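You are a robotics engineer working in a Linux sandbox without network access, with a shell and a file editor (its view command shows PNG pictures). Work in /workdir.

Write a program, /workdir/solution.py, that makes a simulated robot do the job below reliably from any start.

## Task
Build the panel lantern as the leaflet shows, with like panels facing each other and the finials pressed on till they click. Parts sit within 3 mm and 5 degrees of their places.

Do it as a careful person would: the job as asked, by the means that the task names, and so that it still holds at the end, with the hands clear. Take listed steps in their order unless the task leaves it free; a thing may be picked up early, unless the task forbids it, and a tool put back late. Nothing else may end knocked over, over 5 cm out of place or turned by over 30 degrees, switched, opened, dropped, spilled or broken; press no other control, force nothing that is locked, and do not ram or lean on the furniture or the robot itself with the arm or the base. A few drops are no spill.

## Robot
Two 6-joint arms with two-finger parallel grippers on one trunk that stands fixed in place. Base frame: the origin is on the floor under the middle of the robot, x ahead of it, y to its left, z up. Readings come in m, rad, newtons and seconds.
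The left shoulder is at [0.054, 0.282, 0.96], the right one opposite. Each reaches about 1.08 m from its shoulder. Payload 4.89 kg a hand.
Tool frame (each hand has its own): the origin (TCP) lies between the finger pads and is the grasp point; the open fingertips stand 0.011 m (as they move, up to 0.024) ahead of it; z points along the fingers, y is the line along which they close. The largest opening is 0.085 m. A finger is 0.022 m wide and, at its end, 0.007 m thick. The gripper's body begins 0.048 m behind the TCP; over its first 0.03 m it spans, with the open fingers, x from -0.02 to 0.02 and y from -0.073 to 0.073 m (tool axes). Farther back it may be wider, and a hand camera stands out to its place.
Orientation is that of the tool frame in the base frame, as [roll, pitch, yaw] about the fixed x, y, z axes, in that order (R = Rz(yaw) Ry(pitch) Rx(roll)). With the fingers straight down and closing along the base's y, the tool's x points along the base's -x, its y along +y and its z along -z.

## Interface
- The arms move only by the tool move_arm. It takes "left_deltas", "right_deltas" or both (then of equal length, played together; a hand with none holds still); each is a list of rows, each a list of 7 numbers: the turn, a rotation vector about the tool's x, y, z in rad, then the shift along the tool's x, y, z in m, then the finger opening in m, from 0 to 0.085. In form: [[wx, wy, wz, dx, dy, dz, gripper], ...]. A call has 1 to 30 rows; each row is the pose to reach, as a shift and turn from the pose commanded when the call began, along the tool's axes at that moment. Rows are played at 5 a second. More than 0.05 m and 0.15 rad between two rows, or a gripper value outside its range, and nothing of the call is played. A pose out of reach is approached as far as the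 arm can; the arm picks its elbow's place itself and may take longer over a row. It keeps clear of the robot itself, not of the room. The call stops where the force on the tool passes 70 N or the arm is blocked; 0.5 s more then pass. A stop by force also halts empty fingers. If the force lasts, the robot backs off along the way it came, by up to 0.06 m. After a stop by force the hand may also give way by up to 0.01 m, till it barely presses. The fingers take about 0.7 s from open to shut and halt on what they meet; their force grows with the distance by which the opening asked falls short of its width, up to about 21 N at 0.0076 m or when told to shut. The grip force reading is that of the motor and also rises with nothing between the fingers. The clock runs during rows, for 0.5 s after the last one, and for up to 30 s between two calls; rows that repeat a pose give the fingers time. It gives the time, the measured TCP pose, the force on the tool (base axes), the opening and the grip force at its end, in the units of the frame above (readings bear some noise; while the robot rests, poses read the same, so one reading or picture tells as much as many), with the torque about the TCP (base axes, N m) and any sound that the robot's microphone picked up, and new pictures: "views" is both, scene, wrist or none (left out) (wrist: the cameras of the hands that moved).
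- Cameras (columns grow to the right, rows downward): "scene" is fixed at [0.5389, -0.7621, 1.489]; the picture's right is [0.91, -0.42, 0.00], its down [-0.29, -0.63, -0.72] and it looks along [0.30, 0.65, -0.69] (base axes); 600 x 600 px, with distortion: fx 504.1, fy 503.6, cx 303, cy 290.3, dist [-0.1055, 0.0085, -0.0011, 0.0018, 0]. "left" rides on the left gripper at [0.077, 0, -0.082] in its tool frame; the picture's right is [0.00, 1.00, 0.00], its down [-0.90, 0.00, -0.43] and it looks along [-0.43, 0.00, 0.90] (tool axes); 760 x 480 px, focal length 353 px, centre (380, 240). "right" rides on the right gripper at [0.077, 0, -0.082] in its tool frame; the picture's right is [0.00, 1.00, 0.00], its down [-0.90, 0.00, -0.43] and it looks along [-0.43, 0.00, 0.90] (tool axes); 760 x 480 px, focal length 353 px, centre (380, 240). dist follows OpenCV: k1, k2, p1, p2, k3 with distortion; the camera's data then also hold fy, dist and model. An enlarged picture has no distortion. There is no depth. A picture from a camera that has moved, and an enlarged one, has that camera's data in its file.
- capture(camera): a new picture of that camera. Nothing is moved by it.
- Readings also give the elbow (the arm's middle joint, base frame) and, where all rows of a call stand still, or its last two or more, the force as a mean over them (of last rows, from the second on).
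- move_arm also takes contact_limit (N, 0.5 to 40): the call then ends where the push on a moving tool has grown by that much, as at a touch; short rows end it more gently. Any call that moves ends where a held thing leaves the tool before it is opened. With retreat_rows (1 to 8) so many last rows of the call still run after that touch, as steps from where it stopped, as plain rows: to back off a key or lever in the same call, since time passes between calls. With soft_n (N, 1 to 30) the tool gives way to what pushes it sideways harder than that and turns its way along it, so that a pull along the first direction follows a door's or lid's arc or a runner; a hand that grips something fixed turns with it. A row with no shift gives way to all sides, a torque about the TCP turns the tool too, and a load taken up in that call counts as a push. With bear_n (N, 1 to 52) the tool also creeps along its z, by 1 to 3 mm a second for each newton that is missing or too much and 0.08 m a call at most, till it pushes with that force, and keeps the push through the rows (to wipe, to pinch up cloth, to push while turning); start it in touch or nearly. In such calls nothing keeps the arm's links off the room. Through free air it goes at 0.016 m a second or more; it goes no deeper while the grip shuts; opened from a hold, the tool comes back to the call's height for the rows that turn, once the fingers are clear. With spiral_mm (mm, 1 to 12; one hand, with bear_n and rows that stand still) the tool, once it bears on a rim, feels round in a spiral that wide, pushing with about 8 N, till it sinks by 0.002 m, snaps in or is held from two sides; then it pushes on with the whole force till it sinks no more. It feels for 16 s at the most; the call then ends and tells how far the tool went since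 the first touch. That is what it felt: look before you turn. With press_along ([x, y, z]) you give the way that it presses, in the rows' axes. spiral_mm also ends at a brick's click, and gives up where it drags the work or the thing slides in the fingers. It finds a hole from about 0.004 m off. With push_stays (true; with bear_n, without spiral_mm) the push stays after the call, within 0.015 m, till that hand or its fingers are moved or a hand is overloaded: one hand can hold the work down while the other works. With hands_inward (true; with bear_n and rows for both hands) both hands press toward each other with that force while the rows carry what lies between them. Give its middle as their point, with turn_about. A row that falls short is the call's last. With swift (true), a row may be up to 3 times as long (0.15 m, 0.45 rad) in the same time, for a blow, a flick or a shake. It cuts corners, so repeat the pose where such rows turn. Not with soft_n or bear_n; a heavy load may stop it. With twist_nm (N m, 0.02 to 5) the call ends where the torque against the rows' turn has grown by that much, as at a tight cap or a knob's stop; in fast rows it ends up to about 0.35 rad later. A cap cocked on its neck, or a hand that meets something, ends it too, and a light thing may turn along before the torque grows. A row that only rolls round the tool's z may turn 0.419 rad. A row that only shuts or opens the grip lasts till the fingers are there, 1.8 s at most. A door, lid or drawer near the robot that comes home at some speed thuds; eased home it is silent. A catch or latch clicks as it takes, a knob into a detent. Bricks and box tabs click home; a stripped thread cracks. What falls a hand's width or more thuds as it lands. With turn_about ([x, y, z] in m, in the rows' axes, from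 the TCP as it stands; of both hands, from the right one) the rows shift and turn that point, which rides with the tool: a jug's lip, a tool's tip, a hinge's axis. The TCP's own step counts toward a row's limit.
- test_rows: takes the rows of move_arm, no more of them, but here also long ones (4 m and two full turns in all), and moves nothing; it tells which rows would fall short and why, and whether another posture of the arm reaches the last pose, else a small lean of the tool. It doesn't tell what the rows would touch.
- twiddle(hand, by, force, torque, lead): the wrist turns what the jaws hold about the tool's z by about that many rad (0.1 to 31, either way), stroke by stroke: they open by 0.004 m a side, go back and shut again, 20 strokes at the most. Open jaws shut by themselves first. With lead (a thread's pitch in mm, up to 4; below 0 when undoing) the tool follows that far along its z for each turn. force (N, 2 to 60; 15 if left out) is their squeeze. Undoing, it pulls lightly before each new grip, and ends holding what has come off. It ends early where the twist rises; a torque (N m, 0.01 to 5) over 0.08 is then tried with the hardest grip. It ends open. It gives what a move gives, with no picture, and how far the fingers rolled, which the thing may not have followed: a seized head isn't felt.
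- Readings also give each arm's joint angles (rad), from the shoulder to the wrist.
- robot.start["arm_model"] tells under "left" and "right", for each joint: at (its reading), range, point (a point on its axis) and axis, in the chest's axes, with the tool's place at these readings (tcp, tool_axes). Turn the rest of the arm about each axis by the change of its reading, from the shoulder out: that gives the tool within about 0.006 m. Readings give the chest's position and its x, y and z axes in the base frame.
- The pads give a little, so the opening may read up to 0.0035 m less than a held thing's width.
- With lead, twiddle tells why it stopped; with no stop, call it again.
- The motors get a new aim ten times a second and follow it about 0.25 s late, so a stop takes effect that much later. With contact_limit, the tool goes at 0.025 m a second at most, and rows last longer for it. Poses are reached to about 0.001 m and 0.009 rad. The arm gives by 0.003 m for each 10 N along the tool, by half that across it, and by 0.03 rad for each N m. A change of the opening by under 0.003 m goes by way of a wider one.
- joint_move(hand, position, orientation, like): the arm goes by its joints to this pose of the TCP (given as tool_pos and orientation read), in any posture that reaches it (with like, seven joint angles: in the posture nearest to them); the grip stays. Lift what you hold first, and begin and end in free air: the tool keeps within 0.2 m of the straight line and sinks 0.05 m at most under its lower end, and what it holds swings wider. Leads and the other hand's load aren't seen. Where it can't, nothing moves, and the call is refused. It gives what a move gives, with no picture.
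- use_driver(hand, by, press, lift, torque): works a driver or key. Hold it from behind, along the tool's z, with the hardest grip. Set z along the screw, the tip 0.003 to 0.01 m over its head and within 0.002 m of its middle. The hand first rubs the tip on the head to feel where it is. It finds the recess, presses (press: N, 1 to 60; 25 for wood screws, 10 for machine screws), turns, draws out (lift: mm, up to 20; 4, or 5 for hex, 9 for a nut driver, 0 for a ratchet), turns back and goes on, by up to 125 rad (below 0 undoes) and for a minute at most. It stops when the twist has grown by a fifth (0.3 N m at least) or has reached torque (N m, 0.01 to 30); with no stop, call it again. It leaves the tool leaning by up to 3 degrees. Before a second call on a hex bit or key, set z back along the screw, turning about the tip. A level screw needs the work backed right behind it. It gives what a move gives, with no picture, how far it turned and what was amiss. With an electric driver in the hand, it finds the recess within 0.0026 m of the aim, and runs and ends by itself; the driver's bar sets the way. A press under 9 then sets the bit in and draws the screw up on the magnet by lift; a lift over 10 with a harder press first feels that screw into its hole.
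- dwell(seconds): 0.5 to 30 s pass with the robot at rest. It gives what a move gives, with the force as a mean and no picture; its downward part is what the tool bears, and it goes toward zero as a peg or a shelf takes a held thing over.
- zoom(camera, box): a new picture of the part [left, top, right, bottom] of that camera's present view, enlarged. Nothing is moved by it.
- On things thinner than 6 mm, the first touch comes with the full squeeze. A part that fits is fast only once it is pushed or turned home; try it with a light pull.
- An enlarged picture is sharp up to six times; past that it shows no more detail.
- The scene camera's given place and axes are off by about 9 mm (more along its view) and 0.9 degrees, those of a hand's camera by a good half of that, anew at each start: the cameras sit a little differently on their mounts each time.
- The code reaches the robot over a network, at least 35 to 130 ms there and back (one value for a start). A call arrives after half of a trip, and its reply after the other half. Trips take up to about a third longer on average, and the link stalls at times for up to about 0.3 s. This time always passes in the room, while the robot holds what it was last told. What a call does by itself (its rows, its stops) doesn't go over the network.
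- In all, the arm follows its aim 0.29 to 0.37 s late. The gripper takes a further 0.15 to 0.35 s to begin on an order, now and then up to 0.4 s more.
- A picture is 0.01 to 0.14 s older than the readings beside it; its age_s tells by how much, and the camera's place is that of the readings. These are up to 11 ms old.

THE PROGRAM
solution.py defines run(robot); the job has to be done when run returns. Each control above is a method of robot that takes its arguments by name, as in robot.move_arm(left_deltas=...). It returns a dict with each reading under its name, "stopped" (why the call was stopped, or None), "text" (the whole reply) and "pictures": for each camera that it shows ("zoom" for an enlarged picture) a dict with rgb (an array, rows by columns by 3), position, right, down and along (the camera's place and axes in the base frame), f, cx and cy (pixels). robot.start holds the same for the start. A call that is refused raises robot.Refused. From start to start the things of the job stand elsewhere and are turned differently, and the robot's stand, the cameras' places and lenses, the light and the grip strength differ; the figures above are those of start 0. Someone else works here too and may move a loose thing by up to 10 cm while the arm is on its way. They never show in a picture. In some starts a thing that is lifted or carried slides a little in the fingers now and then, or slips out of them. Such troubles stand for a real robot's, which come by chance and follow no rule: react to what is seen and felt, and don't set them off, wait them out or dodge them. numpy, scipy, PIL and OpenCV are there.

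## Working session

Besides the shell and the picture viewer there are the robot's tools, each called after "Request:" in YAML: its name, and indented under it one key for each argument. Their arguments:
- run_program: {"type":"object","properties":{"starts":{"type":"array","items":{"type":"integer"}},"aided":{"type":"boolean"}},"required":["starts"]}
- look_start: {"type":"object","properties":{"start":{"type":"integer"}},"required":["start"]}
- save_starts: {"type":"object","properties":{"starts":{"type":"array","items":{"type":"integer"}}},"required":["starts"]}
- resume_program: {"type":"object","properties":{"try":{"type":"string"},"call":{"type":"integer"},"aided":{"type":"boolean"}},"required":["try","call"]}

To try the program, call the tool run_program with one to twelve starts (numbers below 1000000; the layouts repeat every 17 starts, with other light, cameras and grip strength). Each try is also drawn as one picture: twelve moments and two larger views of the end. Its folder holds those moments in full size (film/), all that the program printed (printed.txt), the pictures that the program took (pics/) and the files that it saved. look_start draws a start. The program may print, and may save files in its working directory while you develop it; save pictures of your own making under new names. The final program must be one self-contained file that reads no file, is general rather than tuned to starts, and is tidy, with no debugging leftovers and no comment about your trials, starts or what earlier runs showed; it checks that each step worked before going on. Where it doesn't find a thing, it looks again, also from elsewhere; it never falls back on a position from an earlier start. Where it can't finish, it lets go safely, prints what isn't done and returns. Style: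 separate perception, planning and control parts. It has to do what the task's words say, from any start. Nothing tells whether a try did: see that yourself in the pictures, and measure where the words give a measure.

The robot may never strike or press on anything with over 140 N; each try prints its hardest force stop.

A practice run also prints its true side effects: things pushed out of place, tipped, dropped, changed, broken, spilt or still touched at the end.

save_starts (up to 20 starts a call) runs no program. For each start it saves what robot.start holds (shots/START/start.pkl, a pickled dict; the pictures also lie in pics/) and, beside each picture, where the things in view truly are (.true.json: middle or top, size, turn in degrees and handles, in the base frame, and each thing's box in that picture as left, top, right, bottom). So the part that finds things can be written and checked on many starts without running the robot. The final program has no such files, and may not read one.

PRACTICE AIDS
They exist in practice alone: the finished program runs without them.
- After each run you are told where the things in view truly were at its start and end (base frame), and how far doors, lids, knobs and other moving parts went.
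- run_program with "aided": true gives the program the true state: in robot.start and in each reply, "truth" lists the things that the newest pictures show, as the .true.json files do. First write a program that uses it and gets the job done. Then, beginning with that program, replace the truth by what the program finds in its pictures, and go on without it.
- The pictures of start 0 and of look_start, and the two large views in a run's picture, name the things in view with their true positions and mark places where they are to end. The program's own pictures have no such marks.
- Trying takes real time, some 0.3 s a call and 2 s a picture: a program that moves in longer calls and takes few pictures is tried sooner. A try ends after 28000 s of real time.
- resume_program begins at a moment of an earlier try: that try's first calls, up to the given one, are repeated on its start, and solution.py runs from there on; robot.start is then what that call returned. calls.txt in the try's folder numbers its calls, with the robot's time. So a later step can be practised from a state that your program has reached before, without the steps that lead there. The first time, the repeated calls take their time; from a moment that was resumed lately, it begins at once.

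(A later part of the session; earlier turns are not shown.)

```bash
cd /workdir/work; cat src/a_geometry.py src/b_parts.py src/c1_robot.py src/c2_scene.py
```

```text
"""Builds the panel lantern: candle, chimney, posts, panels, crown, diffuser and finials.

The hand cameras are calibrated on the lantern's base and all parts are found by fitting their
edges to pictures. Each part is fetched with a planned grasp, measured in the hand just above its
place, felt into it with a light force and checked after the hand has let go.

Lengths are in metres, angles in degrees unless named otherwise, poses are 4 x 4 matrices.
"""
import contextlib
import itertools
import re
from dataclasses import dataclass, field, replace

import cv2
import numpy as np
from scipy import ndimage
from scipy.optimize import least_squares
from scipy.spatial.transform import Rotation

# ======================================================================================
# Geometry: poses and oriented boxes
# ======================================================================================

EX, EY, UP = np.eye(3)


def unit(v):
    return v / np.maximum(np.linalg.norm(v, axis=-1, keepdims=True), 1e-12)


def frame(origin=(0, 0, 0), axes=np.eye(3)):
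    pose = np.tile(np.eye(4), (*np.shape(axes)[:-2], 1, 1))
    pose[..., :3, :3], pose[..., :3, 3] = axes, origin
    return pose


def shift(x=0.0, y=0.0, z=0.0):
    return frame((x, y, z))


def turn(axis, degrees):
    return frame(axes=Rotation.from_rotvec(np.radians(degrees) * axis).as_matrix())


def apply(pose, points):
    return np.asarray(points) @ pose[:3, :3].T + pose[:3, 3]


def moved(poses, by):
    """The poses displaced by vectors given in the robot's base frame."""
    poses = np.array(poses)
    poses[..., :3, 3] += by
    return poses


def displacement(step):
    """The pose for a 6-vector of shift and rotation vector (rad)."""
    return frame(step[..., :3], Rotation.from_rotvec(step[..., 3:]).as_matrix())


def difference(a, b):
    """The 6-vector that leads from pose a to pose b, in a's axes."""
    step = np.linalg.solve(a, b)
    return np.concatenate([step[..., :3, 3], Rotation.from_matrix(step[..., :3, :3]).as_rotvec()], -1)


def between(a, b, step, turn_step=0.1):
    """Poses on the straight way from a (left out) to b, at most a step (m) and a turn step (rad) apart."""
    way = difference(a, b)
    count = int(max(np.linalg.norm(way[:3]) / step, np.linalg.norm(way[3:]) / turn_step) + 0.999) or 1
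    return list(a @ displacement(np.outer(np.arange(1, count + 1) / count, way)))


def angle_between(a, b):
    return np.degrees(np.arccos(np.clip(np.sum(unit(a) * unit(b), axis=-1), -1, 1)))


def ramp(value, low, high):
    return np.clip((value - low) / (high - low), 0, 1)


def box(centre, size, axes=np.eye(3)):
    """A set of one box. A box is five rows: its three axes, its centre and its half sizes."""
    return np.vstack([axes.T, centre, np.multiply(size, 0.5)])[None]


def block(xs, ys, zs):
    spans = np.array([xs, ys, zs], float)
    return box(spans.mean(1), np.ptp(spans, axis=1))


def drum(radius, low, high):
    """An octagonal prism about the z axis, as four boxes."""
    size = (2 * radius * np.cos(np.pi / 8), 2 * radius * np.sin(np.pi / 8), high - low)
    return join(*(box((0, 0, (low + high) / 2), size, turn(UP, 45 * k)[:3, :3]) for k in range(4)))


def beams(start, end, side, width, depth):
    """Boxes between pairs of points; `side` is the direction in which they are `width` wide."""
    along = unit(end - start)
    half = np.stack(np.broadcast_arrays(np.linalg.norm(end - start, axis=-1), width, depth), -1) / 2
    return np.stack(np.broadcast_arrays(along, side, np.cross(along, side), (start + end) / 2, half), -2)


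def join(*sets):
    return np.concatenate([np.zeros((0, 5, 3)), *sets])


def grown(boxes, margin):
    return boxes + np.array([0, 0, 0, 0, margin])[:, None]


def carried(boxes, poses):
    """The boxes as seen from outside the frames (one pose or a stack of them) that hold them."""
    out = np.broadcast_to(boxes, poses.shape[:-2] + boxes.shape).copy()
    out[..., :4, :] = boxes[:, :4] @ poses[..., None, :3, :3].swapaxes(-1, -2)
    out[..., 3, :] += poses[..., None, :3, 3]
    return out


def corners(boxes):
    signs = np.array(list(itertools.product((-1, 1), repeat=3)))
    return (boxes[:, None, 3] + (signs * boxes[:, None, 4]) @ boxes[:, :3]).reshape(-1, 3)


def clearance(moving, fixed, cap=0.03):
    """For each of a stack of box sets, a lower bound (up to cap) of its distance from the fixed boxes."""
    flat = moving.reshape(len(moving) * moving.shape[1], 5, 3)
    span, fixed_span = (np.einsum('ni,nij->nj', b[:, 4], abs(b[:, :3])) for b in (flat, fixed))
    near = np.ones((len(flat), len(fixed)), bool)
    for k in range(3):
        near &= abs(flat[:, None, 3, k] - fixed[:, 3, k]) < span[:, None, k] + fixed_span[:, k] + cap
    first, second = np.nonzero(near)
    result = np.full(len(moving), cap)
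    for at in range(0, len(first), 20000):
        a, b = flat[first[at:at + 20000]], fixed[second[at:at + 20000]]
        crossed = unit(np.cross(a[:, :3, None], b[:, None, :3]).reshape(-1, 9, 3) + 1e-7 * UP)
        axes = np.concatenate([a[:, :3], b[:, :3], crossed], 1)
        gap = abs(axes @ (a[:, 3] - b[:, 3])[..., None])
        for c in (a, b):
            gap -= abs(axes @ c[:, :3].swapaxes(1, 2)) @ c[:, 4, :, None]
        np.minimum.at(result, first[at:at + 20000] // moving.shape[1], gap.max(axis=(1, 2)))
    return result


def hidden(eye, points, boxes, short=0.0015):
    """Whether a box lies on the way from the eye to each point, which is left `short` out."""
    rays = points - eye
    length = np.linalg.norm(rays, axis=1)
    origin = np.einsum('nij,nj->ni', boxes[:, :3], eye - boxes[:, 3])[..., None]
    speed = boxes[:, :3] @ (rays / length[:, None]).T
    speed[abs(speed) < 1e-9] = 1e-9
    middle, half = -origin / speed, boxes[:, 4, :, None] / abs(speed)
    enter, leave = (middle - half).max(1), (middle + half).min(1)
    return ((enter > 0) & (enter + 0.0005 < leave) & (enter < length - short)).any(0)


# ======================================================================================
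# The kit: shapes of the parts and the plan of the board
# ======================================================================================

WOOD, WHITE, GOLD, BLUE, RED = range(5)


class Shape:
    """A part's solid (boxes) and its edges. Its frame is in the middle of its underside, z up."""

    def __init__(self, name, hue, symmetry, spacing=0.003):
        self.name, self.hue, self.spacing = name, hue, spacing
        self.turns = np.array([turn(UP, 360 * k / symmetry) for k in range(symmetry)])
        self.boxes = join()
        self.creases = np.zeros((0, 14))  # point, tangent, two face normals, sharp, hue
        self.flanks = np.zeros((0, 5))  # radius, height, radial and axial normal, hue

    @property
    def height(self):
        return corners(self.boxes)[:, 2].max()

    def solid(self, *boxes):
        self.boxes = join(self.boxes, *boxes)
        return self

    def edge(self, points, tangents, normals_a, normals_b, hue, sharp=True):
        columns = np.broadcast_arrays(points, tangents, normals_a, normals_b)
        self.creases = np.vstack([self.creases, np.hstack([*columns, np.tile([sharp, hue], (len(points), 1))])])
        return self

    def line(self, a, b, normal_a, normal_b, hue=WOOD, spacing=None):
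        a, b = np.array(a), np.array(b)
        count = max(2, round(np.linalg.norm(b - a) / (spacing or self.spacing)))
        return self.edge(a + np.outer((np.arange(count) + 0.75) / (count + 0.5), b - a), unit(b - a),
                         normal_a, normal_b, hue)

    def rim(self, half, height, facing, hue=WOOD, centre=(0, 0), hole=False, spacing=None):
        """The four edges of a level rectangle whose face looks up (facing 1) or down (-1)."""
        middle, half = np.array([*centre, height]), np.r_[half * np.ones(2), 0]
        for out, along in ((EX, EY), (-EX, EY), (EY, EX), (-EY, EX)):
            self.line(middle + (out - along) * half, middle + (out + along) * half, facing * UP,
                      -out if hole else out, hue, spacing)
        return self

    def slab(self, half, low, high, hue=WOOD, underside=True):
        hx, hy = half * np.ones(2)
        self.solid(block((-hx, hx), (-hy, hy), (low, high))).rim(half, high, 1, hue)
        if underside:
            self.rim(half, low, -1, hue)
        for sx, sy in itertools.product((-1, 1), repeat=2):
            if high - low > 0.008:
                self.line((sx * hx, sy * hy, low), (sx * hx, sy * hy, high), sx * EX, sy * EY, hue)
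        return self

    def circle(self, radius, height, below, above, hue, sharp=True, centre=(0, 0)):
        """A round edge between two faces, whose normals are given as (radial, axial)."""
        angles = np.linspace(0, 2 * np.pi, max(12, round(2 * np.pi * radius / min(self.spacing, 0.004))), False)
        out = np.c_[np.cos(angles), np.sin(angles), 0 * angles]
        return self.edge(radius * out + [*centre, height], np.cross(UP, out), below[0] * out + below[1] * UP,
                         above[0] * out + above[1] * UP, hue, sharp)

    def lathe(self, profile, hue):
        """A turned surface from (radius, height) points that run upward."""
        profile = np.array(profile)
        steps = np.diff(profile, axis=0)
        normals = unit(steps[:, ::-1] * [1, -1])
        for start, step, normal in zip(profile, steps, normals):
            count = max(1, round(np.linalg.norm(step) / self.spacing))
            if abs(normal[0]) > 0.2:
                points = start + np.outer((np.arange(count) + 0.5) / count, step)
                self.flanks = np.vstack([self.flanks, np.c_[points, np.tile([*normal, hue], (count, 1))]])
        for (radius, height), below, above in zip(profile[1:], normals, normals[1:]):
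            self.circle(radius, height, below, above, hue, sharp=below @ above < 0.5)
        return self

    def outline(self, eye):
        """The edge points that face the eye, each with the normal of its plane of sight (outward at
        the silhouette), its hue and whether it is on the silhouette."""
        points, tangents, a, b = (self.creases[:, k:k + 3] for k in (0, 3, 6, 9))
        sight = unit(eye - points)
        shows_a, shows_b = np.sum(a * sight, 1) > 0, np.sum(b * sight, 1) > 0
        outer = shows_a != shows_b
        normals = np.cross(tangents, sight)
        keep = (outer | (shows_a & (self.creases[:, 12] > 0))) & (np.linalg.norm(normals, axis=1) > 0.2)
        normals = unit(normals) * np.sign(np.sum(normals * (a + b), 1) + 1e-12)[:, None]
        found = [np.c_[points, normals, self.creases[:, 13], outer][keep]]
        radius, height, radial, axial, hue = self.flanks.T
        cosine = (radial * radius - axial * (eye[2] - height)) / (radial * np.hypot(*eye[:2]) + 1e-9)
        for side in (-1, 1):
            angle = np.arctan2(eye[1], eye[0]) + side * np.arccos(np.clip(cosine, -1, 1))
            c, s = np.cos(angle), np.sin(angle)
            found.append(np.c_[radius * c, radius * s, height, radial * c, radial * s, axial, hue,
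                               np.ones_like(c)][abs(cosine) < 0.9])
        found = np.vstack(found)
        return found[:, :3], found[:, 3:6], found[:, 6].astype(int), found[:, 7] > 0


PITCH = 0.058  # from the lantern's axis to the posts, in x and in y
QUADRANTS = ((1, -1), (1, 1), (-1, -1), (-1, 1))
TENON, SHOULDER, POST_HEIGHT = 0.020, 0.140, 0.162  # heights on a post
PANEL_WIDTH, PANEL_HEIGHT, PANEL_THICKNESS = 0.105, 0.119, 0.0024
RING_HEIGHT, CROWN_HEIGHT, PLUG_HEIGHT = 0.008, 0.010, 0.008


def base_shape():
    """The base has its frame on its top face."""
    shape = Shape('base', WOOD, 4, 0.006).rim(0.075, 0, 1)
    shape.solid(block((-0.075, 0.075), (-0.075, 0.075), (-0.026, 0)), drum(0.0225, 0, RING_HEIGHT))
    for quadrant in QUADRANTS:
        shape.rim(0.0066, 0, 1, centre=np.multiply(quadrant, PITCH), hole=True, spacing=0.003)
    return shape


def crown_shape():
    shape = Shape('crown', WOOD, 4, 0.006).rim(0.075, CROWN_HEIGHT, 1).rim(0.075, 0, -1)
    shape.rim(0.0422, CROWN_HEIGHT, 1, hole=True)
    for quarter, quadrant in zip(shape.turns, QUADRANTS):
        shape.solid(carried(block((-0.075, 0.075), (0.042, 0.075), (0, CROWN_HEIGHT)), quarter))
        shape.circle(0.005, CROWN_HEIGHT, (-1, 0), (0, 1), WOOD, centre=np.multiply(quadrant, PITCH))
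    return shape


def post_shape():
    shape = Shape('post', WOOD, 4, 0.005).slab(0.006, 0, TENON).slab(0.009, TENON, SHOULDER)
    for quarter, side in itertools.product(shape.turns, (-1, 1)):
        ends = apply(quarter, [(0.009, side * 0.0018, TENON), (0.009, side * 0.0018, SHOULDER)])
        shape.line(*ends, quarter[:3, 0], quarter[:3, 0], spacing=0.008)
    shape.spacing = 0.002
    shape.lathe([(0.004, SHOULDER), (0.004, 0.158), (0.00275, POST_HEIGHT), (0, POST_HEIGHT)], WOOD)
    return shape.solid(drum(0.004, SHOULDER, POST_HEIGHT))


def panel_shape(name, hue):
    return Shape(name, hue, 2, 0.005).slab(np.array([PANEL_WIDTH, PANEL_THICKNESS]) / 2, 0, PANEL_HEIGHT, hue)


def candle_shape():
    """The candle's side takes the colour of what it stands on, so only its top counts as white."""
    shape = Shape('candle', WHITE, 24).lathe([(0, 0), (0.019, 0), (0.019, 0.0216)], WOOD)
    shape.circle(0.019, 0.0216, (1, 0), (0, 1), WHITE)
    shape.spacing = 0.002
    shape.lathe([(0.003, 0.0245), (0.0049, 0.0294), (0.0008, 0.0425)], GOLD)
    return shape.solid(drum(0.019, 0, 0.0216), box((0, 0, 0.0323), (0.005, 0.005, 0.0214)))


def chimney_shape():
    shape = Shape('chimney', WHITE, 24, 0.004).lathe([(0, 0), (0.0254, 0), (0.0254, 0.0748), (0, 0.0748)], WHITE)
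    shape.circle(0.023, 0.0748, (-1, 0), (0, 1), WOOD).circle(0.023, 0, (0, -1), (-1, 0), WOOD)
    shape.turns = np.concatenate([shape.turns, shape.turns @ shift(z=0.0748) @ turn(EX, 180)])
    return shape.solid(drum(0.0254, 0, 0.0748))


def diffuser_shape():
    shape = Shape('diffuser', WHITE, 4, 0.004).slab(0.046, PLUG_HEIGHT, 0.0097, WHITE)
    shape.spacing = 0.002
    shape.lathe([(0.006, 0.016), (0.0089, 0.016), (0.0089, 0.027), (0, 0.027)], GOLD)
    return shape.solid(block((-0.041, 0.041), (-0.041, 0.041), (0, PLUG_HEIGHT)), drum(0.0089, 0.016, 0.027))


def finial_shape():
    profile = [(0, 0), (0.01, 0), (0.01, 0.0167), (0.0062, 0.0224), (0.0025, 0.0248), (0, 0.0248)]
    shape = Shape('finial', GOLD, 24, 0.002).lathe(profile, GOLD)
    return shape.solid(drum(0.01, 0, 0.018), box((0, 0, 0.0214), (0.005, 0.005, 0.0068)))


def leaflet_shape():
    """The leaflet leans back from its lower edge, whose middle is its origin."""
    slope = turn(EY, 36)
    shape = Shape('leaflet', WHITE, 1, 0.008)
    face, top = -slope[:3, 0], 0.3 * slope[:3, 2]
    shape.line(-0.21 * EY, 0.21 * EY, face, -unit(face + slope[:3, 2]), WHITE)
    for side in (-EY, EY):
        shape.line(0.21 * side, 0.21 * side + top, face, unit(0.1 * side - face), WHITE)
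    return shape.solid(carried(block((0, 0.004), (-0.21, 0.21), (0, 0.33)), slope),
                       block((0.06, 0.2), (-0.21, 0.21), (0, 0.08)))


BASE, CROWN, POST, LEAFLET = base_shape(), crown_shape(), post_shape(), leaflet_shape()
CANDLE, CHIMNEY, DIFFUSER, FINIAL = candle_shape(), chimney_shape(), diffuser_shape(), finial_shape()
BLUE_PANEL, RED_PANEL = panel_shape('blue panel', BLUE), panel_shape('red panel', RED)

# The board, in a frame on the middle of the base's top face.
TABLE_LEVEL, BOARD_LEVEL = -0.038, -0.026
TABLE_X, TABLE_Y = (-0.26, 0.28), (-0.62, 0.58)
BOARD_X, BOARD_Y = (-0.195, 0.095), (-0.41, 0.41)
RACK_X = [-0.1495 + 0.065 * k for k in range(4)]
CROWN_REST = shift(-0.005, -0.2, -0.014)
POST_RESTS = [shift(x, 0.3, -0.024) for x in RACK_X]
PANEL_RESTS = [shift(x, 0.19, BOARD_LEVEL) @ turn(UP, 90) for x in RACK_X]
ROOM = join(  # the table, the board, and what may stand beyond the table's ends
    block((-1, 1), (-1.5, 1.5), (-0.2, TABLE_LEVEL)), block(BOARD_X, BOARD_Y, (TABLE_LEVEL, BOARD_LEVEL)),
    block((-1.2, 1), (0.75, 1.5), (-0.2, 1.2)), block((-1.2, 1), (-1.5, -0.78), (-0.2, 1.2)))
HOLDERS = join(
    block((-0.085, 0.085), (-0.02, 0.02), (BOARD_LEVEL, -0.016)),
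    block((-0.02, 0.02), (-0.085, 0.085), (BOARD_LEVEL, -0.016)),
    block((-0.17, 0.066), (0.284, 0.316), (BOARD_LEVEL, -0.004)),
    *(block((x - 0.008, x + 0.008), (0.145, 0.235), (BOARD_LEVEL, -0.01)) for x in RACK_X),
    *(block((-0.09, 0.08), (y - 0.005, y + 0.005), (BOARD_LEVEL, -0.012)) for y in (-0.236, -0.164)),
    *(box((-0.1505, y, -0.022), (0.006, 0.006, 0.008)) for y in (-0.28, -0.22, -0.16, -0.1)))


# ======================================================================================
# The robot's build: kinematics and bulk of an arm (the right one mirrors the left one)
# ======================================================================================

SIDES = {'left': 1, 'right': -1}
SHOULDER_POINT = np.array([0.06, 0.42, 0.96])
UPPER_ARM, FOREARM, WRIST_OFFSET, WRIST_LINK, HAND_LENGTH = 0.425, 0.392, 0.134, 0.1, 0.242
JOINT_LOW = np.array([-2.9, -1.6, -0.1, -1.08, 0.2, -2.9])
JOINT_HIGH = np.array([2.9, 1.9, 2.6, 4.7, 2.9, 2.9])
WIDE_OPEN, FINGER_WIDTH = 0.085, 0.022
SLIDE = 0.018  # room that is left under a load, which may slide down in the fingers
FINGERS_DOWN = frame(axes=np.diag([-1.0, 1.0, -1.0]))
CAMERA_MOUNT = frame((0.077, 0, -0.082), np.array([[0, 1, 0], [-0.9025, 0, -0.4307], [-0.4307, 0, 0.9025]]).T)


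def arm_plane(heading):
    out = np.stack([np.cos(heading), np.sin(heading), 0 * heading], -1)
    return out, np.cross(UP, out)


def joints_for(side, poses):
    """Joint angles (rad) for tool poses, and the length of reach left over (below 0: out of reach)."""
    mirror = np.array([1, SIDES[side], 1])
    x, z, tcp = (poses[..., :3, k] * mirror for k in (0, 2, 3))
    wrist = tcp - HAND_LENGTH * z - SHOULDER_POINT
    distance = np.maximum(np.hypot(wrist[..., 0], wrist[..., 1]), WRIST_OFFSET)
    heading = np.arctan2(wrist[..., 1], wrist[..., 0]) + np.arcsin(WRIST_OFFSET / distance)
    out, across = arm_plane(heading)
    link = unit(np.cross(z, across))
    joint = wrist - WRIST_LINK * link
    ahead, height = np.sum(joint * out, -1), joint[..., 2]
    stretch = np.hypot(ahead, height)
    elbow = np.arccos(np.clip((stretch ** 2 - UPPER_ARM ** 2 - FOREARM ** 2) / (2 * UPPER_ARM * FOREARM), -1, 1))
    lift = np.arctan2(ahead, height) - np.arctan2(FOREARM * np.sin(elbow), UPPER_ARM + FOREARM * np.cos(elbow))
    joints = np.stack([-heading, lift, elbow, lift + elbow - np.arctan2(-link[..., 2], np.sum(link * out, -1)),
                       np.arccos(np.clip(-np.sum(z * across, -1), -1, 1)),
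                       np.arctan2(np.sum(np.cross(link, x) * z, -1), -np.sum(link * x, -1))], -1)
    within = np.minimum(joints - JOINT_LOW, JOINT_HIGH - joints).min(-1)
    return joints, np.minimum(UPPER_ARM + FOREARM - stretch, 0.3 * within)


def posture(side, joints):
    """The tool poses for a stack of joint angles, and boxes round the links of the arm."""
    q = joints.T[..., None]
    mirror = np.array([1, SIDES[side], 1])
    out, across = arm_plane(-joints[:, 0])
    elbow = SHOULDER_POINT + UPPER_ARM * (np.sin(q[1]) * out + np.cos(q[1]) * UP)
    joint = elbow + FOREARM * (np.sin(q[1] + q[2]) * out + np.cos(q[1] + q[2]) * UP)
    link = np.cos(q[1] + q[2] - q[3]) * out - np.sin(q[1] + q[2] - q[3]) * UP
    bend = joint - WRIST_OFFSET * across
    wrist = bend + WRIST_LINK * link
    z = -across * np.cos(q[4]) - np.cross(link, across) * np.sin(q[4])
    x = np.cross(z, link) * np.sin(q[5]) - link * np.cos(q[5])
    poses = np.tile(np.eye(4), (len(joints), 1, 1))
    poses[:, :3] = np.stack([x * mirror, np.cross(z * mirror, x * mirror), z * mirror,
                             (wrist + HAND_LENGTH * z) * mirror], -1)
    inward = WRIST_OFFSET * across
    links = np.stack([beams(SHOULDER_POINT - inward, elbow - inward, across, 0.13, 0.13),
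                      beams(elbow + 0.055 * across, elbow - inward - 0.07 * across, link, 0.14, 0.14),
                      beams(elbow, joint, across, 0.1, 0.1),
                      beams(joint + 0.06 * across, bend, link, 0.085, 0.085),
                      beams(bend - 0.06 * link, wrist, across, 0.08, 0.08),
                      beams(wrist - 0.06 * z, wrist + 0.07 * z, link, 0.08, 0.08)], 1)
    links[:, :, :4] *= mirror
    return poses, links


def fingertips(opening):
    """How far the fingertips stand ahead of the tool's origin."""
    return 0.024 - 0.013 * (opening / WIDE_OPEN) ** 2


def finger_boxes(opening):
    """The outer halves of the fingers, in the tool's frame."""
    tip, face, across = fingertips(opening), opening / 2, (-FINGER_WIDTH / 2, FINGER_WIDTH / 2)
    return join(*(block(across, (s * face, s * (face + thickness)), (tip - back, tip - front))
                  for s in (-1, 1) for thickness, front, back in ((0.007, 0, 0.037), (0.013, 0.007, 0.045))))


def hand_boxes(opening):
    """The rest of the gripper, and its camera."""
    tip, face = fingertips(opening), opening / 2
    boxes = [drum(0.039, -0.18, -0.085), block((-0.02, 0.02), (-0.04, 0.04), (-0.09, -0.051)),
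             block((0.068, 0.102), (-0.02, 0.02), (-0.112, -0.078)),
             block((0.03, 0.08), (-0.01, 0.01), (-0.118, -0.094)),
             block((-0.058, -0.03), (-0.02, 0.02), (-0.118, -0.08))]
    for s in (-1, 1):
        root, knuckle = np.array([0, s * (face + 0.012), tip - 0.042]), np.array([0, s * (0.056 + 0.2 * face), -0.068])
        boxes += [beams(root, knuckle, EX, 0.028, 0.02)[None],
                  beams(root, np.array([0, s * 0.014, -0.07]), EX, 0.038, 0.012)[None],
                  block((-0.014, 0.014), (s * 0.03, knuckle[1] + s * 0.008), (-0.09, -0.06))]
    return join(*boxes)


def whole_hand(opening):
    return join(hand_boxes(opening), finger_boxes(opening))


def arm_boxes(side, poses, hand, load=join()):
    """The arm's bulk at a stack of tool poses; the boxes of hand and load are in the tool's frame."""
    return np.concatenate([posture(side, joints_for(side, poses)[0])[1], carried(join(hand, load), poses),
                           carried(load, moved(poses, -SLIDE * UP))], 1)


# ======================================================================================
# The scene: what is known to stand where
# ======================================================================================

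@dataclass(eq=False)
class Part:
    shape: Shape
    pose: np.ndarray

    @property
    def boxes(self):
        return carried(self.shape.boxes, self.pose)

    @property
    def middle(self):
        return apply(self.pose, UP * self.shape.height / 2)

    @property
    def points(self):
        """The corners of a box round the part, and its middle."""
        own = corners(self.shape.boxes)
        return np.vstack([apply(self.pose, corners(block(*zip(own.min(0), own.max(0))))), self.middle])


class Scene:
    def __init__(self, site):
        self.site = site
        self.base = Part(BASE, site)
        self.parts = [self.base]
        self.built = {}  # (shape, number of its place) -> part
        self.unexplored = join()  # space to keep out of while it is not known what is in it

    def loose(self, shape):
        return [part for part in self.parts if part.shape is shape and part not in self.built.values()]

    def things(self, *without):
        return join(carried(HOLDERS, self.site), *(part.boxes for part in self.parts if part not in without))

    def obstacles(self, *without):
        return join(carried(ROOM, self.site), self.unexplored, self.things(*without))

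    def floor(self, x, y):
        """The points on the board or the table at these places of the board's plan."""
        on_board = (x > BOARD_X[0]) & (x < BOARD_X[1]) & (abs(y) < BOARD_Y[1])
        return apply(self.site, np.stack([x, y, np.where(on_board, BOARD_LEVEL, TABLE_LEVEL)], -1))
```

```bash
cd /workdir/work; cat src/d1_views.py src/d2_survey.py
```

```text
# ======================================================================================
# Perception: pictures, and fitting a shape's edges to them
# ======================================================================================

TABLE_COLOUR, BOARD_COLOUR = np.array([165.0, 103.0, 88.0]), np.array([204.0, 200.0, 159.0])
GAMMA = 2.2
SLACK = 0.0004  # by which views of one edge may disagree


class Camera:
    """What is learnt about a hand's camera: its colour balance, the error of its mount, and the
    offset that takes its arm's readings into the frame that both arms share."""

    def __init__(self):
        self.gain, self.error, self.offset = np.ones(3), np.eye(4), np.eye(4)

    def balance(self, rgb):
        """Scales the colours so that the red table top, and then the pale board, look as they are."""
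        pixels = rgb[::3, ::3].reshape(-1, 3).astype(float)
        table = (pixels[:, 0] > 1.25 * pixels[:, 1:].max(1)) & (pixels[:, 0] > 0.4 * np.median(pixels))
        if table.sum() > 300:
            self.gain = TABLE_COLOUR / np.median(pixels[table], axis=0)
        greener, bluer, bright = tints(pixels * self.gain)
        board = (abs(greener) < 0.12) & (abs(bluer + 0.23) < 0.11) & (bright > 150)
        if board.sum() > 300:
            self.gain = BOARD_COLOUR / np.median(pixels[board], axis=0)


class View:
    """A picture, with the boxes of the robot that may have been in front of things."""

    def __init__(self, picture, camera, robot_boxes):
        self.rgb, self.camera, self.robot_boxes = np.ascontiguousarray(picture['rgb'], np.uint8), camera, robot_boxes
        axes = np.column_stack([picture[name] for name in ('right', 'down', 'along')])
        self.given_pose = frame(picture['position'], Rotation.from_matrix(axes).as_matrix())
        self.focal, self.centre = picture['f'], np.array([picture['cx'], picture['cy']]) - 0.5

    @property
    def pose(self):
        return self.camera.offset @ self.given_pose @ self.camera.error

    @property
    def eye(self):
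        return self.pose[:3, 3]

    def project(self, points, border=2):
        """Pixels, depths and whether the points are in the picture."""
        local = apply(np.linalg.inv(self.pose), points)
        pixels = self.centre + self.focal * local[..., :2] / np.maximum(local[..., 2:], 1e-3)
        inside = ((pixels > border) & (pixels < np.array(self.rgb.shape[1::-1]) - 1 - border)).all(-1)
        return pixels, local[..., 2], inside & (local[..., 2] > 0.02)

    def light(self, pixels):
        """Balanced linear light at a 2-d array of pixels. Blurred edges keep their place in it."""
        table = (np.arange(256)[:, None, None] * self.camera.gain) ** GAMMA
        return cv2.remap(cv2.LUT(self.rgb, table.astype(np.float32)), pixels.astype(np.float32), None,
                         cv2.INTER_LINEAR, borderMode=cv2.BORDER_REPLICATE)

    def colours(self, pixels):
        return self.light(pixels) ** (1 / GAMMA)

    def uncovered(self, points, boxes):
        """The points' pixels, and whether these are in the picture and show none of the boxes."""
        mask = np.zeros(self.rgb.shape[:2], np.uint8)
        ends = corners(join(boxes, self.robot_boxes)).reshape(-1, 8, 1, 3)
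        ahead = self.project(ends)[1][..., None] - 0.01
        cuts = np.clip(ahead / (ahead - ahead.swapaxes(1, 2) + 1e-12), 0, 1)
        outlines, depths, _ = self.project((ends + cuts * (ends.swapaxes(1, 2) - ends)).reshape(-1, 64, 3))
        for outline, in_front in zip(outlines, depths > 0.009):
            if in_front.any():
                cv2.fillConvexPoly(mask, cv2.convexHull(outline[in_front].astype(np.int32)), 1)
        pixels, _, inside = self.project(points)
        mask = cv2.remap(cv2.dilate(mask, np.ones((5, 5))), pixels.astype(np.float32), None, cv2.INTER_NEAREST)
        return pixels, inside & (mask == 0)


def tints(colours):
    """Log ratios of green to red and of blue to green, and the brightness."""
    red, green, blue = np.moveaxis(colours + 4, -1, 0)
    return np.log(green / red), np.log(blue / green), colours.max(-1)


def likeness(colours, hue):
    """How well colours match the material, from 0 to 1."""
    greener, bluer, bright = tints(colours)
    if hue == WHITE:
        return ramp(bluer, -0.19, -0.11) * ramp(abs(greener - 0.04), 0.2, 0.12) * ramp(bright, 60, 100)
    if hue == GOLD:
        return ramp(bluer, -0.5, -0.8) * ramp(greener, -0.55, -0.4)
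    if hue == BLUE:
        return ramp(greener, 0.2, 0.5)
    if hue == RED:
        return ramp(greener, -0.3, -0.6) * ramp(bluer, 0.05, 0.25)
    return ramp(abs(greener + 0.03), 0.16, 0.09) * ramp(abs(bluer + 0.28), 0.18, 0.11)


@dataclass
class Trace:
    """Edge points of a shape in pictures, each with the picture's edges across it."""
    slopes: np.ndarray  # pixels across the edge for each unit of the six pose parameters
    offsets: np.ndarray  # where the picture's edges lie, in pixels
    strengths: np.ndarray  # how well each of them suits, from 0 to 1
    blur: np.ndarray  # pixels within which a well fitted edge lies
    outer: np.ndarray

    def support(self, steps, widths):
        """The support of each edge point by each of its picture edges, after steps of the pose."""
        miss = (steps @ self.slopes.T)[..., None] - self.offsets
        return self.strengths * np.exp(-0.5 * (miss / widths[:, None]) ** 2)


def trace(shape, pose, view, obstacles, pivot, sigma, share, peaks=6):
    """Looks across the shape's visible edges, as far as this share of the pose's uncertainty asks for."""
    points, normals, hues, outer = shape.outline(apply(np.linalg.inv(pose), view.eye))
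    points, normals = apply(pose, points), normals @ pose[:3, :3].T
    pixels, depths, inside = view.project(points, 4)
    blockers = join(obstacles, view.robot_boxes, carried(shape.boxes, pose))
    seen = np.flatnonzero(inside)
    seen = seen[~hidden(view.eye, points[seen], blockers)]
    if len(seen) < 5:
        return None
    points, normals, hues, outer, pixels, depths = (a[seen] for a in (points, normals, hues, outer, pixels, depths))
    flat = normals @ view.pose[:3, :2]
    across, scale = unit(flat), view.focal / depths
    rate = normals * (scale / np.linalg.norm(flat, axis=1))[:, None]
    slopes = np.c_[rate @ pivot[:3, :3], np.cross(points - pivot[:3, 3], rate) @ pivot[:3, :3]] * sigma

    reach = 3 * share * np.linalg.norm(slopes, axis=1) + 3
    half = int(min(reach.max(), 90)) + 4
    scan = np.arange(-half, half + 1)
    line = pixels[:, None] + scan[:, None] * across[:, None]
    along = (across[:, ::-1] * [1, -1] * np.clip(0.0004 * scale, 0.5, 1.5)[:, None])[:, None]
    light = view.light(np.vstack([line + k * along for k in range(-2, 3)])).reshape(5, *line.shape[:2], 3).mean(0)
    colours = light ** (1 / GAMMA)
    gradient = np.linalg.norm(ndimage.gaussian_filter1d(light, 0.9, axis=1, order=1), axis=2)
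    before, here, after = gradient[:, 3:-5], gradient[:, 4:-4], gradient[:, 5:-3]
    offsets = scan[4:-4] + 0.5 * (after - before) / np.maximum(2 * here - before - after, 1e-9)
    contrast = here / (GAMMA * (colours[:, 4:-4].mean(2) + 20) ** GAMMA)
    strengths = ramp(contrast, 0.008, 0.03) * (0.3 + 0.7 * contrast / (contrast + 0.05))
    strengths *= (here > before) & (here >= after) & (abs(scan[4:-4]) < reach[:, None])
    for hue in set(hues) - {WOOD}:
        match = likeness(colours, hue)
        inner, beyond = np.maximum(match[:, :-8], match[:, 2:-6]), np.minimum(match[:, 8:], match[:, 6:-2])
        suits = np.where(outer[:, None], (0.2 + 0.8 * inner) * (1 - 0.6 * beyond), 0.15 + 0.35 * inner)
        strengths *= np.where(hues[:, None] == hue, suits, 1)
    best = np.argsort(-strengths, axis=1)[:, :peaks]
    return Trace(slopes, np.clip(np.take_along_axis(offsets, best, 1), -half, half),
                 np.take_along_axis(strengths, best, 1), np.hypot(0.6, SLACK * scale), outer)


def align(edges, so_far, share, rng):
    """The step of the pose, in units of its uncertainty, that lays the edges best on the pictures."""
    spread = share * np.linalg.norm(edges.slopes, axis=1)
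    steps = np.zeros((1, 6))
    if np.median(spread / edges.blur) > 1:
        trials = np.vstack([steps, share * rng.normal(size=(2500, 6)) * rng.uniform(0.5, 1.5, (2500, 1))])
        some = rng.permutation(len(spread))[:250]
        grid = np.linspace(-4, 4, 81) * spread[some, None]
        miss = (grid[..., None] - edges.offsets[some, None]) / np.hypot(0.3 * spread, edges.blur)[some, None, None]
        table = (edges.strengths[some, None] * np.exp(-0.5 * miss ** 2)).max(2)
        cells = np.clip(np.rint(trials @ edges.slopes[some].T * (10 / (spread[some] + 1e-9)) + 40), 0, 80)
        votes = table[np.arange(len(some)), cells.astype(int)].mean(1) - 0.004 * np.sum((trials + so_far) ** 2, 1)
        steps = np.vstack([steps, trials[np.argsort(-votes)[:15]]])
    for narrowing in (0.3, 0.3, 0.22, 0.16, 0.11, 0.08, 0.05, 0.03, 0, 0):
        widths = np.hypot(narrowing * spread, edges.blur)
        weights = edges.support(steps, widths)
        weights = weights / (weights.sum(2, keepdims=True) + 0.2) / (4 * widths[:, None] ** 2)
        information = (edges.slopes.T * weights.sum(2)[:, None]) @ edges.slopes
        pull = (weights * edges.offsets).sum(2) @ edges.slopes - so_far
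        steps = np.linalg.solve(information + np.eye(6), pull[..., None])[..., 0]
    votes = edges.support(steps, 1.3 * edges.blur).max(2).mean(1) - 0.004 * np.sum((steps + so_far) ** 2, 1)
    return steps[np.argmax(votes)], information[np.argmax(votes)]


@dataclass
class Fit:
    pose: np.ndarray
    score: float = 0.0  # share of the silhouette that the pictures bear out
    count: int = 0  # edge points in view
    information: np.ndarray = field(default_factory=lambda: np.zeros((6, 6)))  # in the pivot's axes


def fit(shape, guess, views, obstacles, metres, degrees, pivot=None):
    """Fits a shape to the views. The guess is uncertain by so many metres along, and degrees about,
    the axes of the pivot (the guess itself unless given)."""
    pivot = guess if pivot is None else pivot
    sigma = np.r_[np.multiply(metres, np.ones(3)), np.radians(degrees) * np.ones(3)]
    rng = np.random.default_rng(0)
    pose, so_far = guess, np.zeros(6)
    for share in (1, 0.3, 0.05):
        traces = (trace(shape, pose, view, obstacles, pivot, sigma, share) for view in views)
        traces = [vars(each).values() for each in traces if each]
        if not traces:
            return Fit(guess)
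        edges = Trace(*map(np.concatenate, zip(*traces)))
        step, information = align(edges, so_far, share, rng)
        pose = pivot @ displacement(step * sigma) @ np.linalg.solve(pivot, pose)
        pivot, so_far = moved(pivot, pivot[:3, :3] @ (step * sigma)[:3]), so_far + step
    support = edges.support(step, 1.6 * edges.blur).max(1)
    score = np.average(support, weights=np.where(edges.outer, 1, 0.2))
    return Fit(pose, score, len(support), information / np.outer(sigma, sigma))


# ======================================================================================
# Perception: finding the board, calibrating the cameras, finding loose parts
# ======================================================================================

def find_board(views, level=0.76, cell=0.004):
    """The board's rough frame, from matching its plan to a map of light wood; None if it isn't seen."""
    xs, ys = np.arange(0.3, 1.4, cell), np.arange(-0.9, 0.9, cell)
    points = np.stack([*np.meshgrid(xs, ys, indexing='ij'), np.full((len(xs), len(ys)), level)], -1)
    wood = np.zeros(points.shape[:2], np.float32)
    for view in views:
        pixels, _, inside = view.project(points)
        colours = view.colours(pixels)
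        wood += (inside & (colours.max(-1) > 60)) * (2 * likeness(colours, WOOD) - 1)
    grid = np.stack(np.meshgrid(*(cell * np.arange(-n, n + 1) for n in (75, 125)), 0, indexing='ij'), -1)[:, :, 0]
    best, site = 0.35, None
    for heading in range(-30, 31, 2):
        x, y, _ = np.moveaxis(apply(turn(UP, -heading), grid), -1, 0)
        beyond = np.maximum(abs(x - np.mean(BOARD_X)) - np.ptp(BOARD_X) / 2, abs(y) - BOARD_Y[1])
        crown = np.maximum(abs(x - CROWN_REST[0, 3]), abs(y - CROWN_REST[1, 3]))
        plan = (beyond < 0) * 2.0 - (beyond < 0.04)
        plan[(np.maximum(abs(x), abs(y)) < 0.075) | ((crown < 0.075) & (crown > 0.042))] = -2
        plan[(y > 0.12) & (y < 0.35) & (beyond < 0)] = 0
        match = cv2.matchTemplate(np.clip(wood, -1, 1), plan.astype(np.float32), cv2.TM_CCORR) / abs(plan).sum()
        i, j = np.unravel_index(match.argmax(), match.shape)
        if match[i, j] > best:
            best, site = match[i, j], shift(xs[i + 75], ys[j + 125], level + 0.018) @ turn(UP, heading)
    return site


def calibrate(views, site, obstacles):
    """Corrects the cameras' mounts and the arms' offsets so that all views agree on the base and the
    crown. Returns the poses of these two, or None if too few views bear them out."""
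    cameras = list(dict.fromkeys(view.camera for view in views))
    sigma = np.r_[0.02, 0.02, 0.01, 0.001, 0.001, 0.05, 0.003, 0.003, 0.0003, 0.03,
                  np.tile(np.repeat([0.006, 0.012, 0.001, 0.001], 3), len(cameras))]

    def unpack(scaled):
        """Sets the cameras' corrections and gives the poses."""
        v = scaled * sigma
        for camera, (error, offset) in zip(cameras, v[10:].reshape(-1, 2, 6)):
            camera.error, camera.offset = displacement(error), site @ displacement(offset) @ np.linalg.inv(site)
        base = site @ displacement(v[:6])
        return {BASE: base, CROWN: base @ CROWN_REST @ displacement(np.r_[v[6:9], 0, 0, v[9]])}

    def misfits(scaled):
        poses = unpack(scaled)
        wanted = np.array([poses[shape] for _, shape, _, _ in sightings])
        misses = difference(np.array([view.pose @ seen for view, _, seen, _ in sightings]), wanted)
        return np.r_[scaled, np.einsum('nij,nj->ni', [root for *_, root in sightings], misses).ravel()]

    state = np.zeros(len(sigma))
    for metres, degrees in ((0.007, 1.0), (0.0015, 0.4)):
        sightings, poses = [], unpack(state)
        for view, shape in itertools.product(views, (BASE, CROWN)):
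            found = fit(shape, poses[shape], [view], carried(obstacles, poses[BASE]), metres, degrees)
            if found.score > 0.45 and found.count > 60:
                root = np.linalg.cholesky(found.information + 1e-3 * np.eye(6)).T
                sightings.append((view, shape, np.linalg.solve(view.pose, found.pose), root))
        if min(len({view for view, *_ in sightings if view.camera is camera}) for camera in cameras) < 2:
            return None
        state = least_squares(misfits, state, loss='soft_l1', max_nfev=30).x
    return unpack(state)


def find_leaflet(views, scene):
    """The leaflet, as the place behind the board where its sheet covers most white."""
    sheet = np.array([(0.59 * up, 0.21 * across, 0.81 * up) for up in (0.012, 0.05, 0.12) for across in (-0.93, 0, 0.93)])
    round_it = np.vstack([sheet[:3] - 0.025 * EX, sheet[3::3] - 0.03 * EY, sheet[5::3] + 0.03 * EY])
    rng = np.random.default_rng(0)
    best, spread = np.array([0.2, 0, 0]), np.array([0.08, 0.25, 0.25])
    for _ in range(4):
        trials = np.vstack([best, best + spread * rng.normal(size=(1500, 3))])
        poses = scene.site @ displacement(np.insert(trials, [2, 2, 2], [TABLE_LEVEL, 0, 0], axis=1))
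        points = np.vstack([sheet, round_it]) @ poses[:, :3, :3].swapaxes(1, 2) + poses[:, None, :3, 3]
        white = share_of(WHITE, points, views, scene.things())
        votes = white[:, :len(sheet)].mean(1) - white[:, len(sheet):].mean(1)
        best, spread = trials[votes.argmax()], 0.4 * spread
    if votes.max() < 0.2:
        return None
    return Part(LEAFLET, fit(LEAFLET, poses[votes.argmax()], views, scene.things(), (0.01, 0.01, 0.001), (0.1, 0.1, 3)).pose)


def share_of(hue, points, views, known):
    """For a 2-d array of points, the share of the views that show this material there."""
    votes, seen = np.zeros((2, *points.shape[:2]))
    for view in views:
        pixels, free = view.uncovered(points, known)
        votes += free * likeness(view.colours(pixels), hue)
        seen += free
    return votes / (seen + 0.4)


def spots(shape, views, scene, cell=0.005):
    """Places on the table where there may be such a part, the likeliest first."""
    height, size = BULK[shape]
    floor = scene.floor(*np.meshgrid(np.arange(*TABLE_X, cell), np.arange(*TABLE_Y, cell)))
    share = share_of(shape.hue, floor + height * UP, views, scene.things())
    inner, outer = (ndimage.gaussian_filter(share, width * size / cell, mode='constant') for width in (0.3, 0.9))
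    blob = inner - 0.7 * outer
    peaks = (blob == ndimage.maximum_filter(blob, round(size / cell))) & (blob > 0.12)
    return floor[peaks][np.argsort(-blob[peaks])]


def rack_colours(views, scene):
    """The shapes of the panels in the rack: the two that look bluest are the blue ones."""
    face = np.array([(x, 0, z) for x in (-0.035, 0, 0.035) for z in (0.05, 0.08, 0.11)])
    rests = scene.site @ np.array(PANEL_RESTS)
    blueness = []
    for k, rest in enumerate(rests):
        others = join(scene.things(), *carried(BLUE_PANEL.boxes, np.delete(rests, k, 0)))
        points = apply(rest, face)[None]
        blueness.append(np.sum(share_of(BLUE, points, views, others) - share_of(RED, points, views, others)))
    return [BLUE_PANEL if rank >= 2 else RED_PANEL for rank in np.argsort(np.argsort(blueness))]


def resting(shape, tilts, headings=(0,), radius=None):
    """Ways in which a part comes to rest: a pose on the floor, and how many degrees it may be off."""
    rests = [(turn(UP, heading) @ shift(z=0.0002 * tilt), (tilt, tilt, 15)) for tilt in tilts for heading in headings]
    if radius:
        rests += [(turn(UP, heading) @ shift(z=radius) @ turn(EY, 90) @ shift(z=-shape.height / 2), (4, 4, 15))
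                  for heading in range(0, 180 if shape is CHIMNEY else 360, 45)]
    return rests


# The height and the width of each loose part's bulk.
BULK = {DIFFUSER: (0.009, 0.08), CHIMNEY: (0.035, 0.045), CANDLE: (0.02, 0.035), FINIAL: (0.012, 0.016)}
RESTS = {DIFFUSER: resting(DIFFUSER, [8], (0, 30, 60)), CHIMNEY: resting(CHIMNEY, (1, 10), radius=0.025),
         CANDLE: resting(CANDLE, (1, 14), radius=0.019), FINIAL: resting(FINIAL, [1], radius=0.01)}
SURE = 0.5  # the least score of a fit that is believed


def identify(shape, spot, views, known):
    """The best fit of a part that rests near this point of the floor."""
    spread = 0.003 + 0.1 * BULK[shape][1]
    near = sorted((view for view in views if view.project(spot, 10)[2]),
                  key=lambda view: np.linalg.norm(view.eye - spot) / view.focal)[:4]
    best = Fit(None)
    for rest, degrees in RESTS[shape]:
        guess = Part(shape, moved(rest, spot))
        found = fit(shape, guess.pose, near, known, (spread, spread, 0.004), degrees, frame(guess.middle))
        if found.score > best.score + 0.02:
            best = found
        if best.score > 0.78:
            break
    return best


def find_parts(shape, count, places, views, scene):
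    """Adds up to so many parts of this shape to the scene, from these places. Returns the new parts."""
    found = []
    for spot in places:
        found.append(identify(shape, spot, views, scene.things()))
        if sum(result.score > 0.65 for result in found) == count:
            break
    parts = []
    for result in sorted(found, key=lambda result: -result.score):
        if result.score > SURE and len(parts) < count:
            part = Part(shape, result.pose)
            if all(np.linalg.norm(part.middle - other.middle) > 0.018 for other in scene.parts):
                parts.append(part)
                scene.parts.append(part)
    return parts


# By how much a part that others are set on may have shifted (m) and turned since it was last seen.
PLAY = {BASE: ((0.001, 0.001, 0.0006), (0.1, 0.1, 0.5)), POST: (0.0006, (0.8, 0.8, 3)), CROWN: (0.001, 0.5)}


def refit(part, views, scene, metres, degrees, pivot=None, least=SURE, shifts=(0,)):
    """Updates a part's pose from the views, if the fit is believed, and returns the fit. A close fit
    is kept unless a looser one, which starts from one of the shifts, is clearly better."""
    known, pivot = scene.things(part), frame(part.middle) if pivot is None else pivot
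    best = fit(part.shape, part.pose, views, known, metres, degrees, pivot)
    bar = best.score + 0.05
    for by in shifts:
        found = fit(part.shape, moved(part.pose, by), views, known, np.multiply(metres, 2.5),
                    np.multiply(degrees, 2.5), moved(pivot, by))
        if found.score > bar and found.count > 0.5 * best.count:
            best, bar = found, found.score
    if best.score > least:
        part.pose = best.pose
    return best


def refit_supports(parts, views, scene):
    for part in parts:
        refit(part, views, scene, *PLAY[part.shape], part.pose, least=0.35)
```

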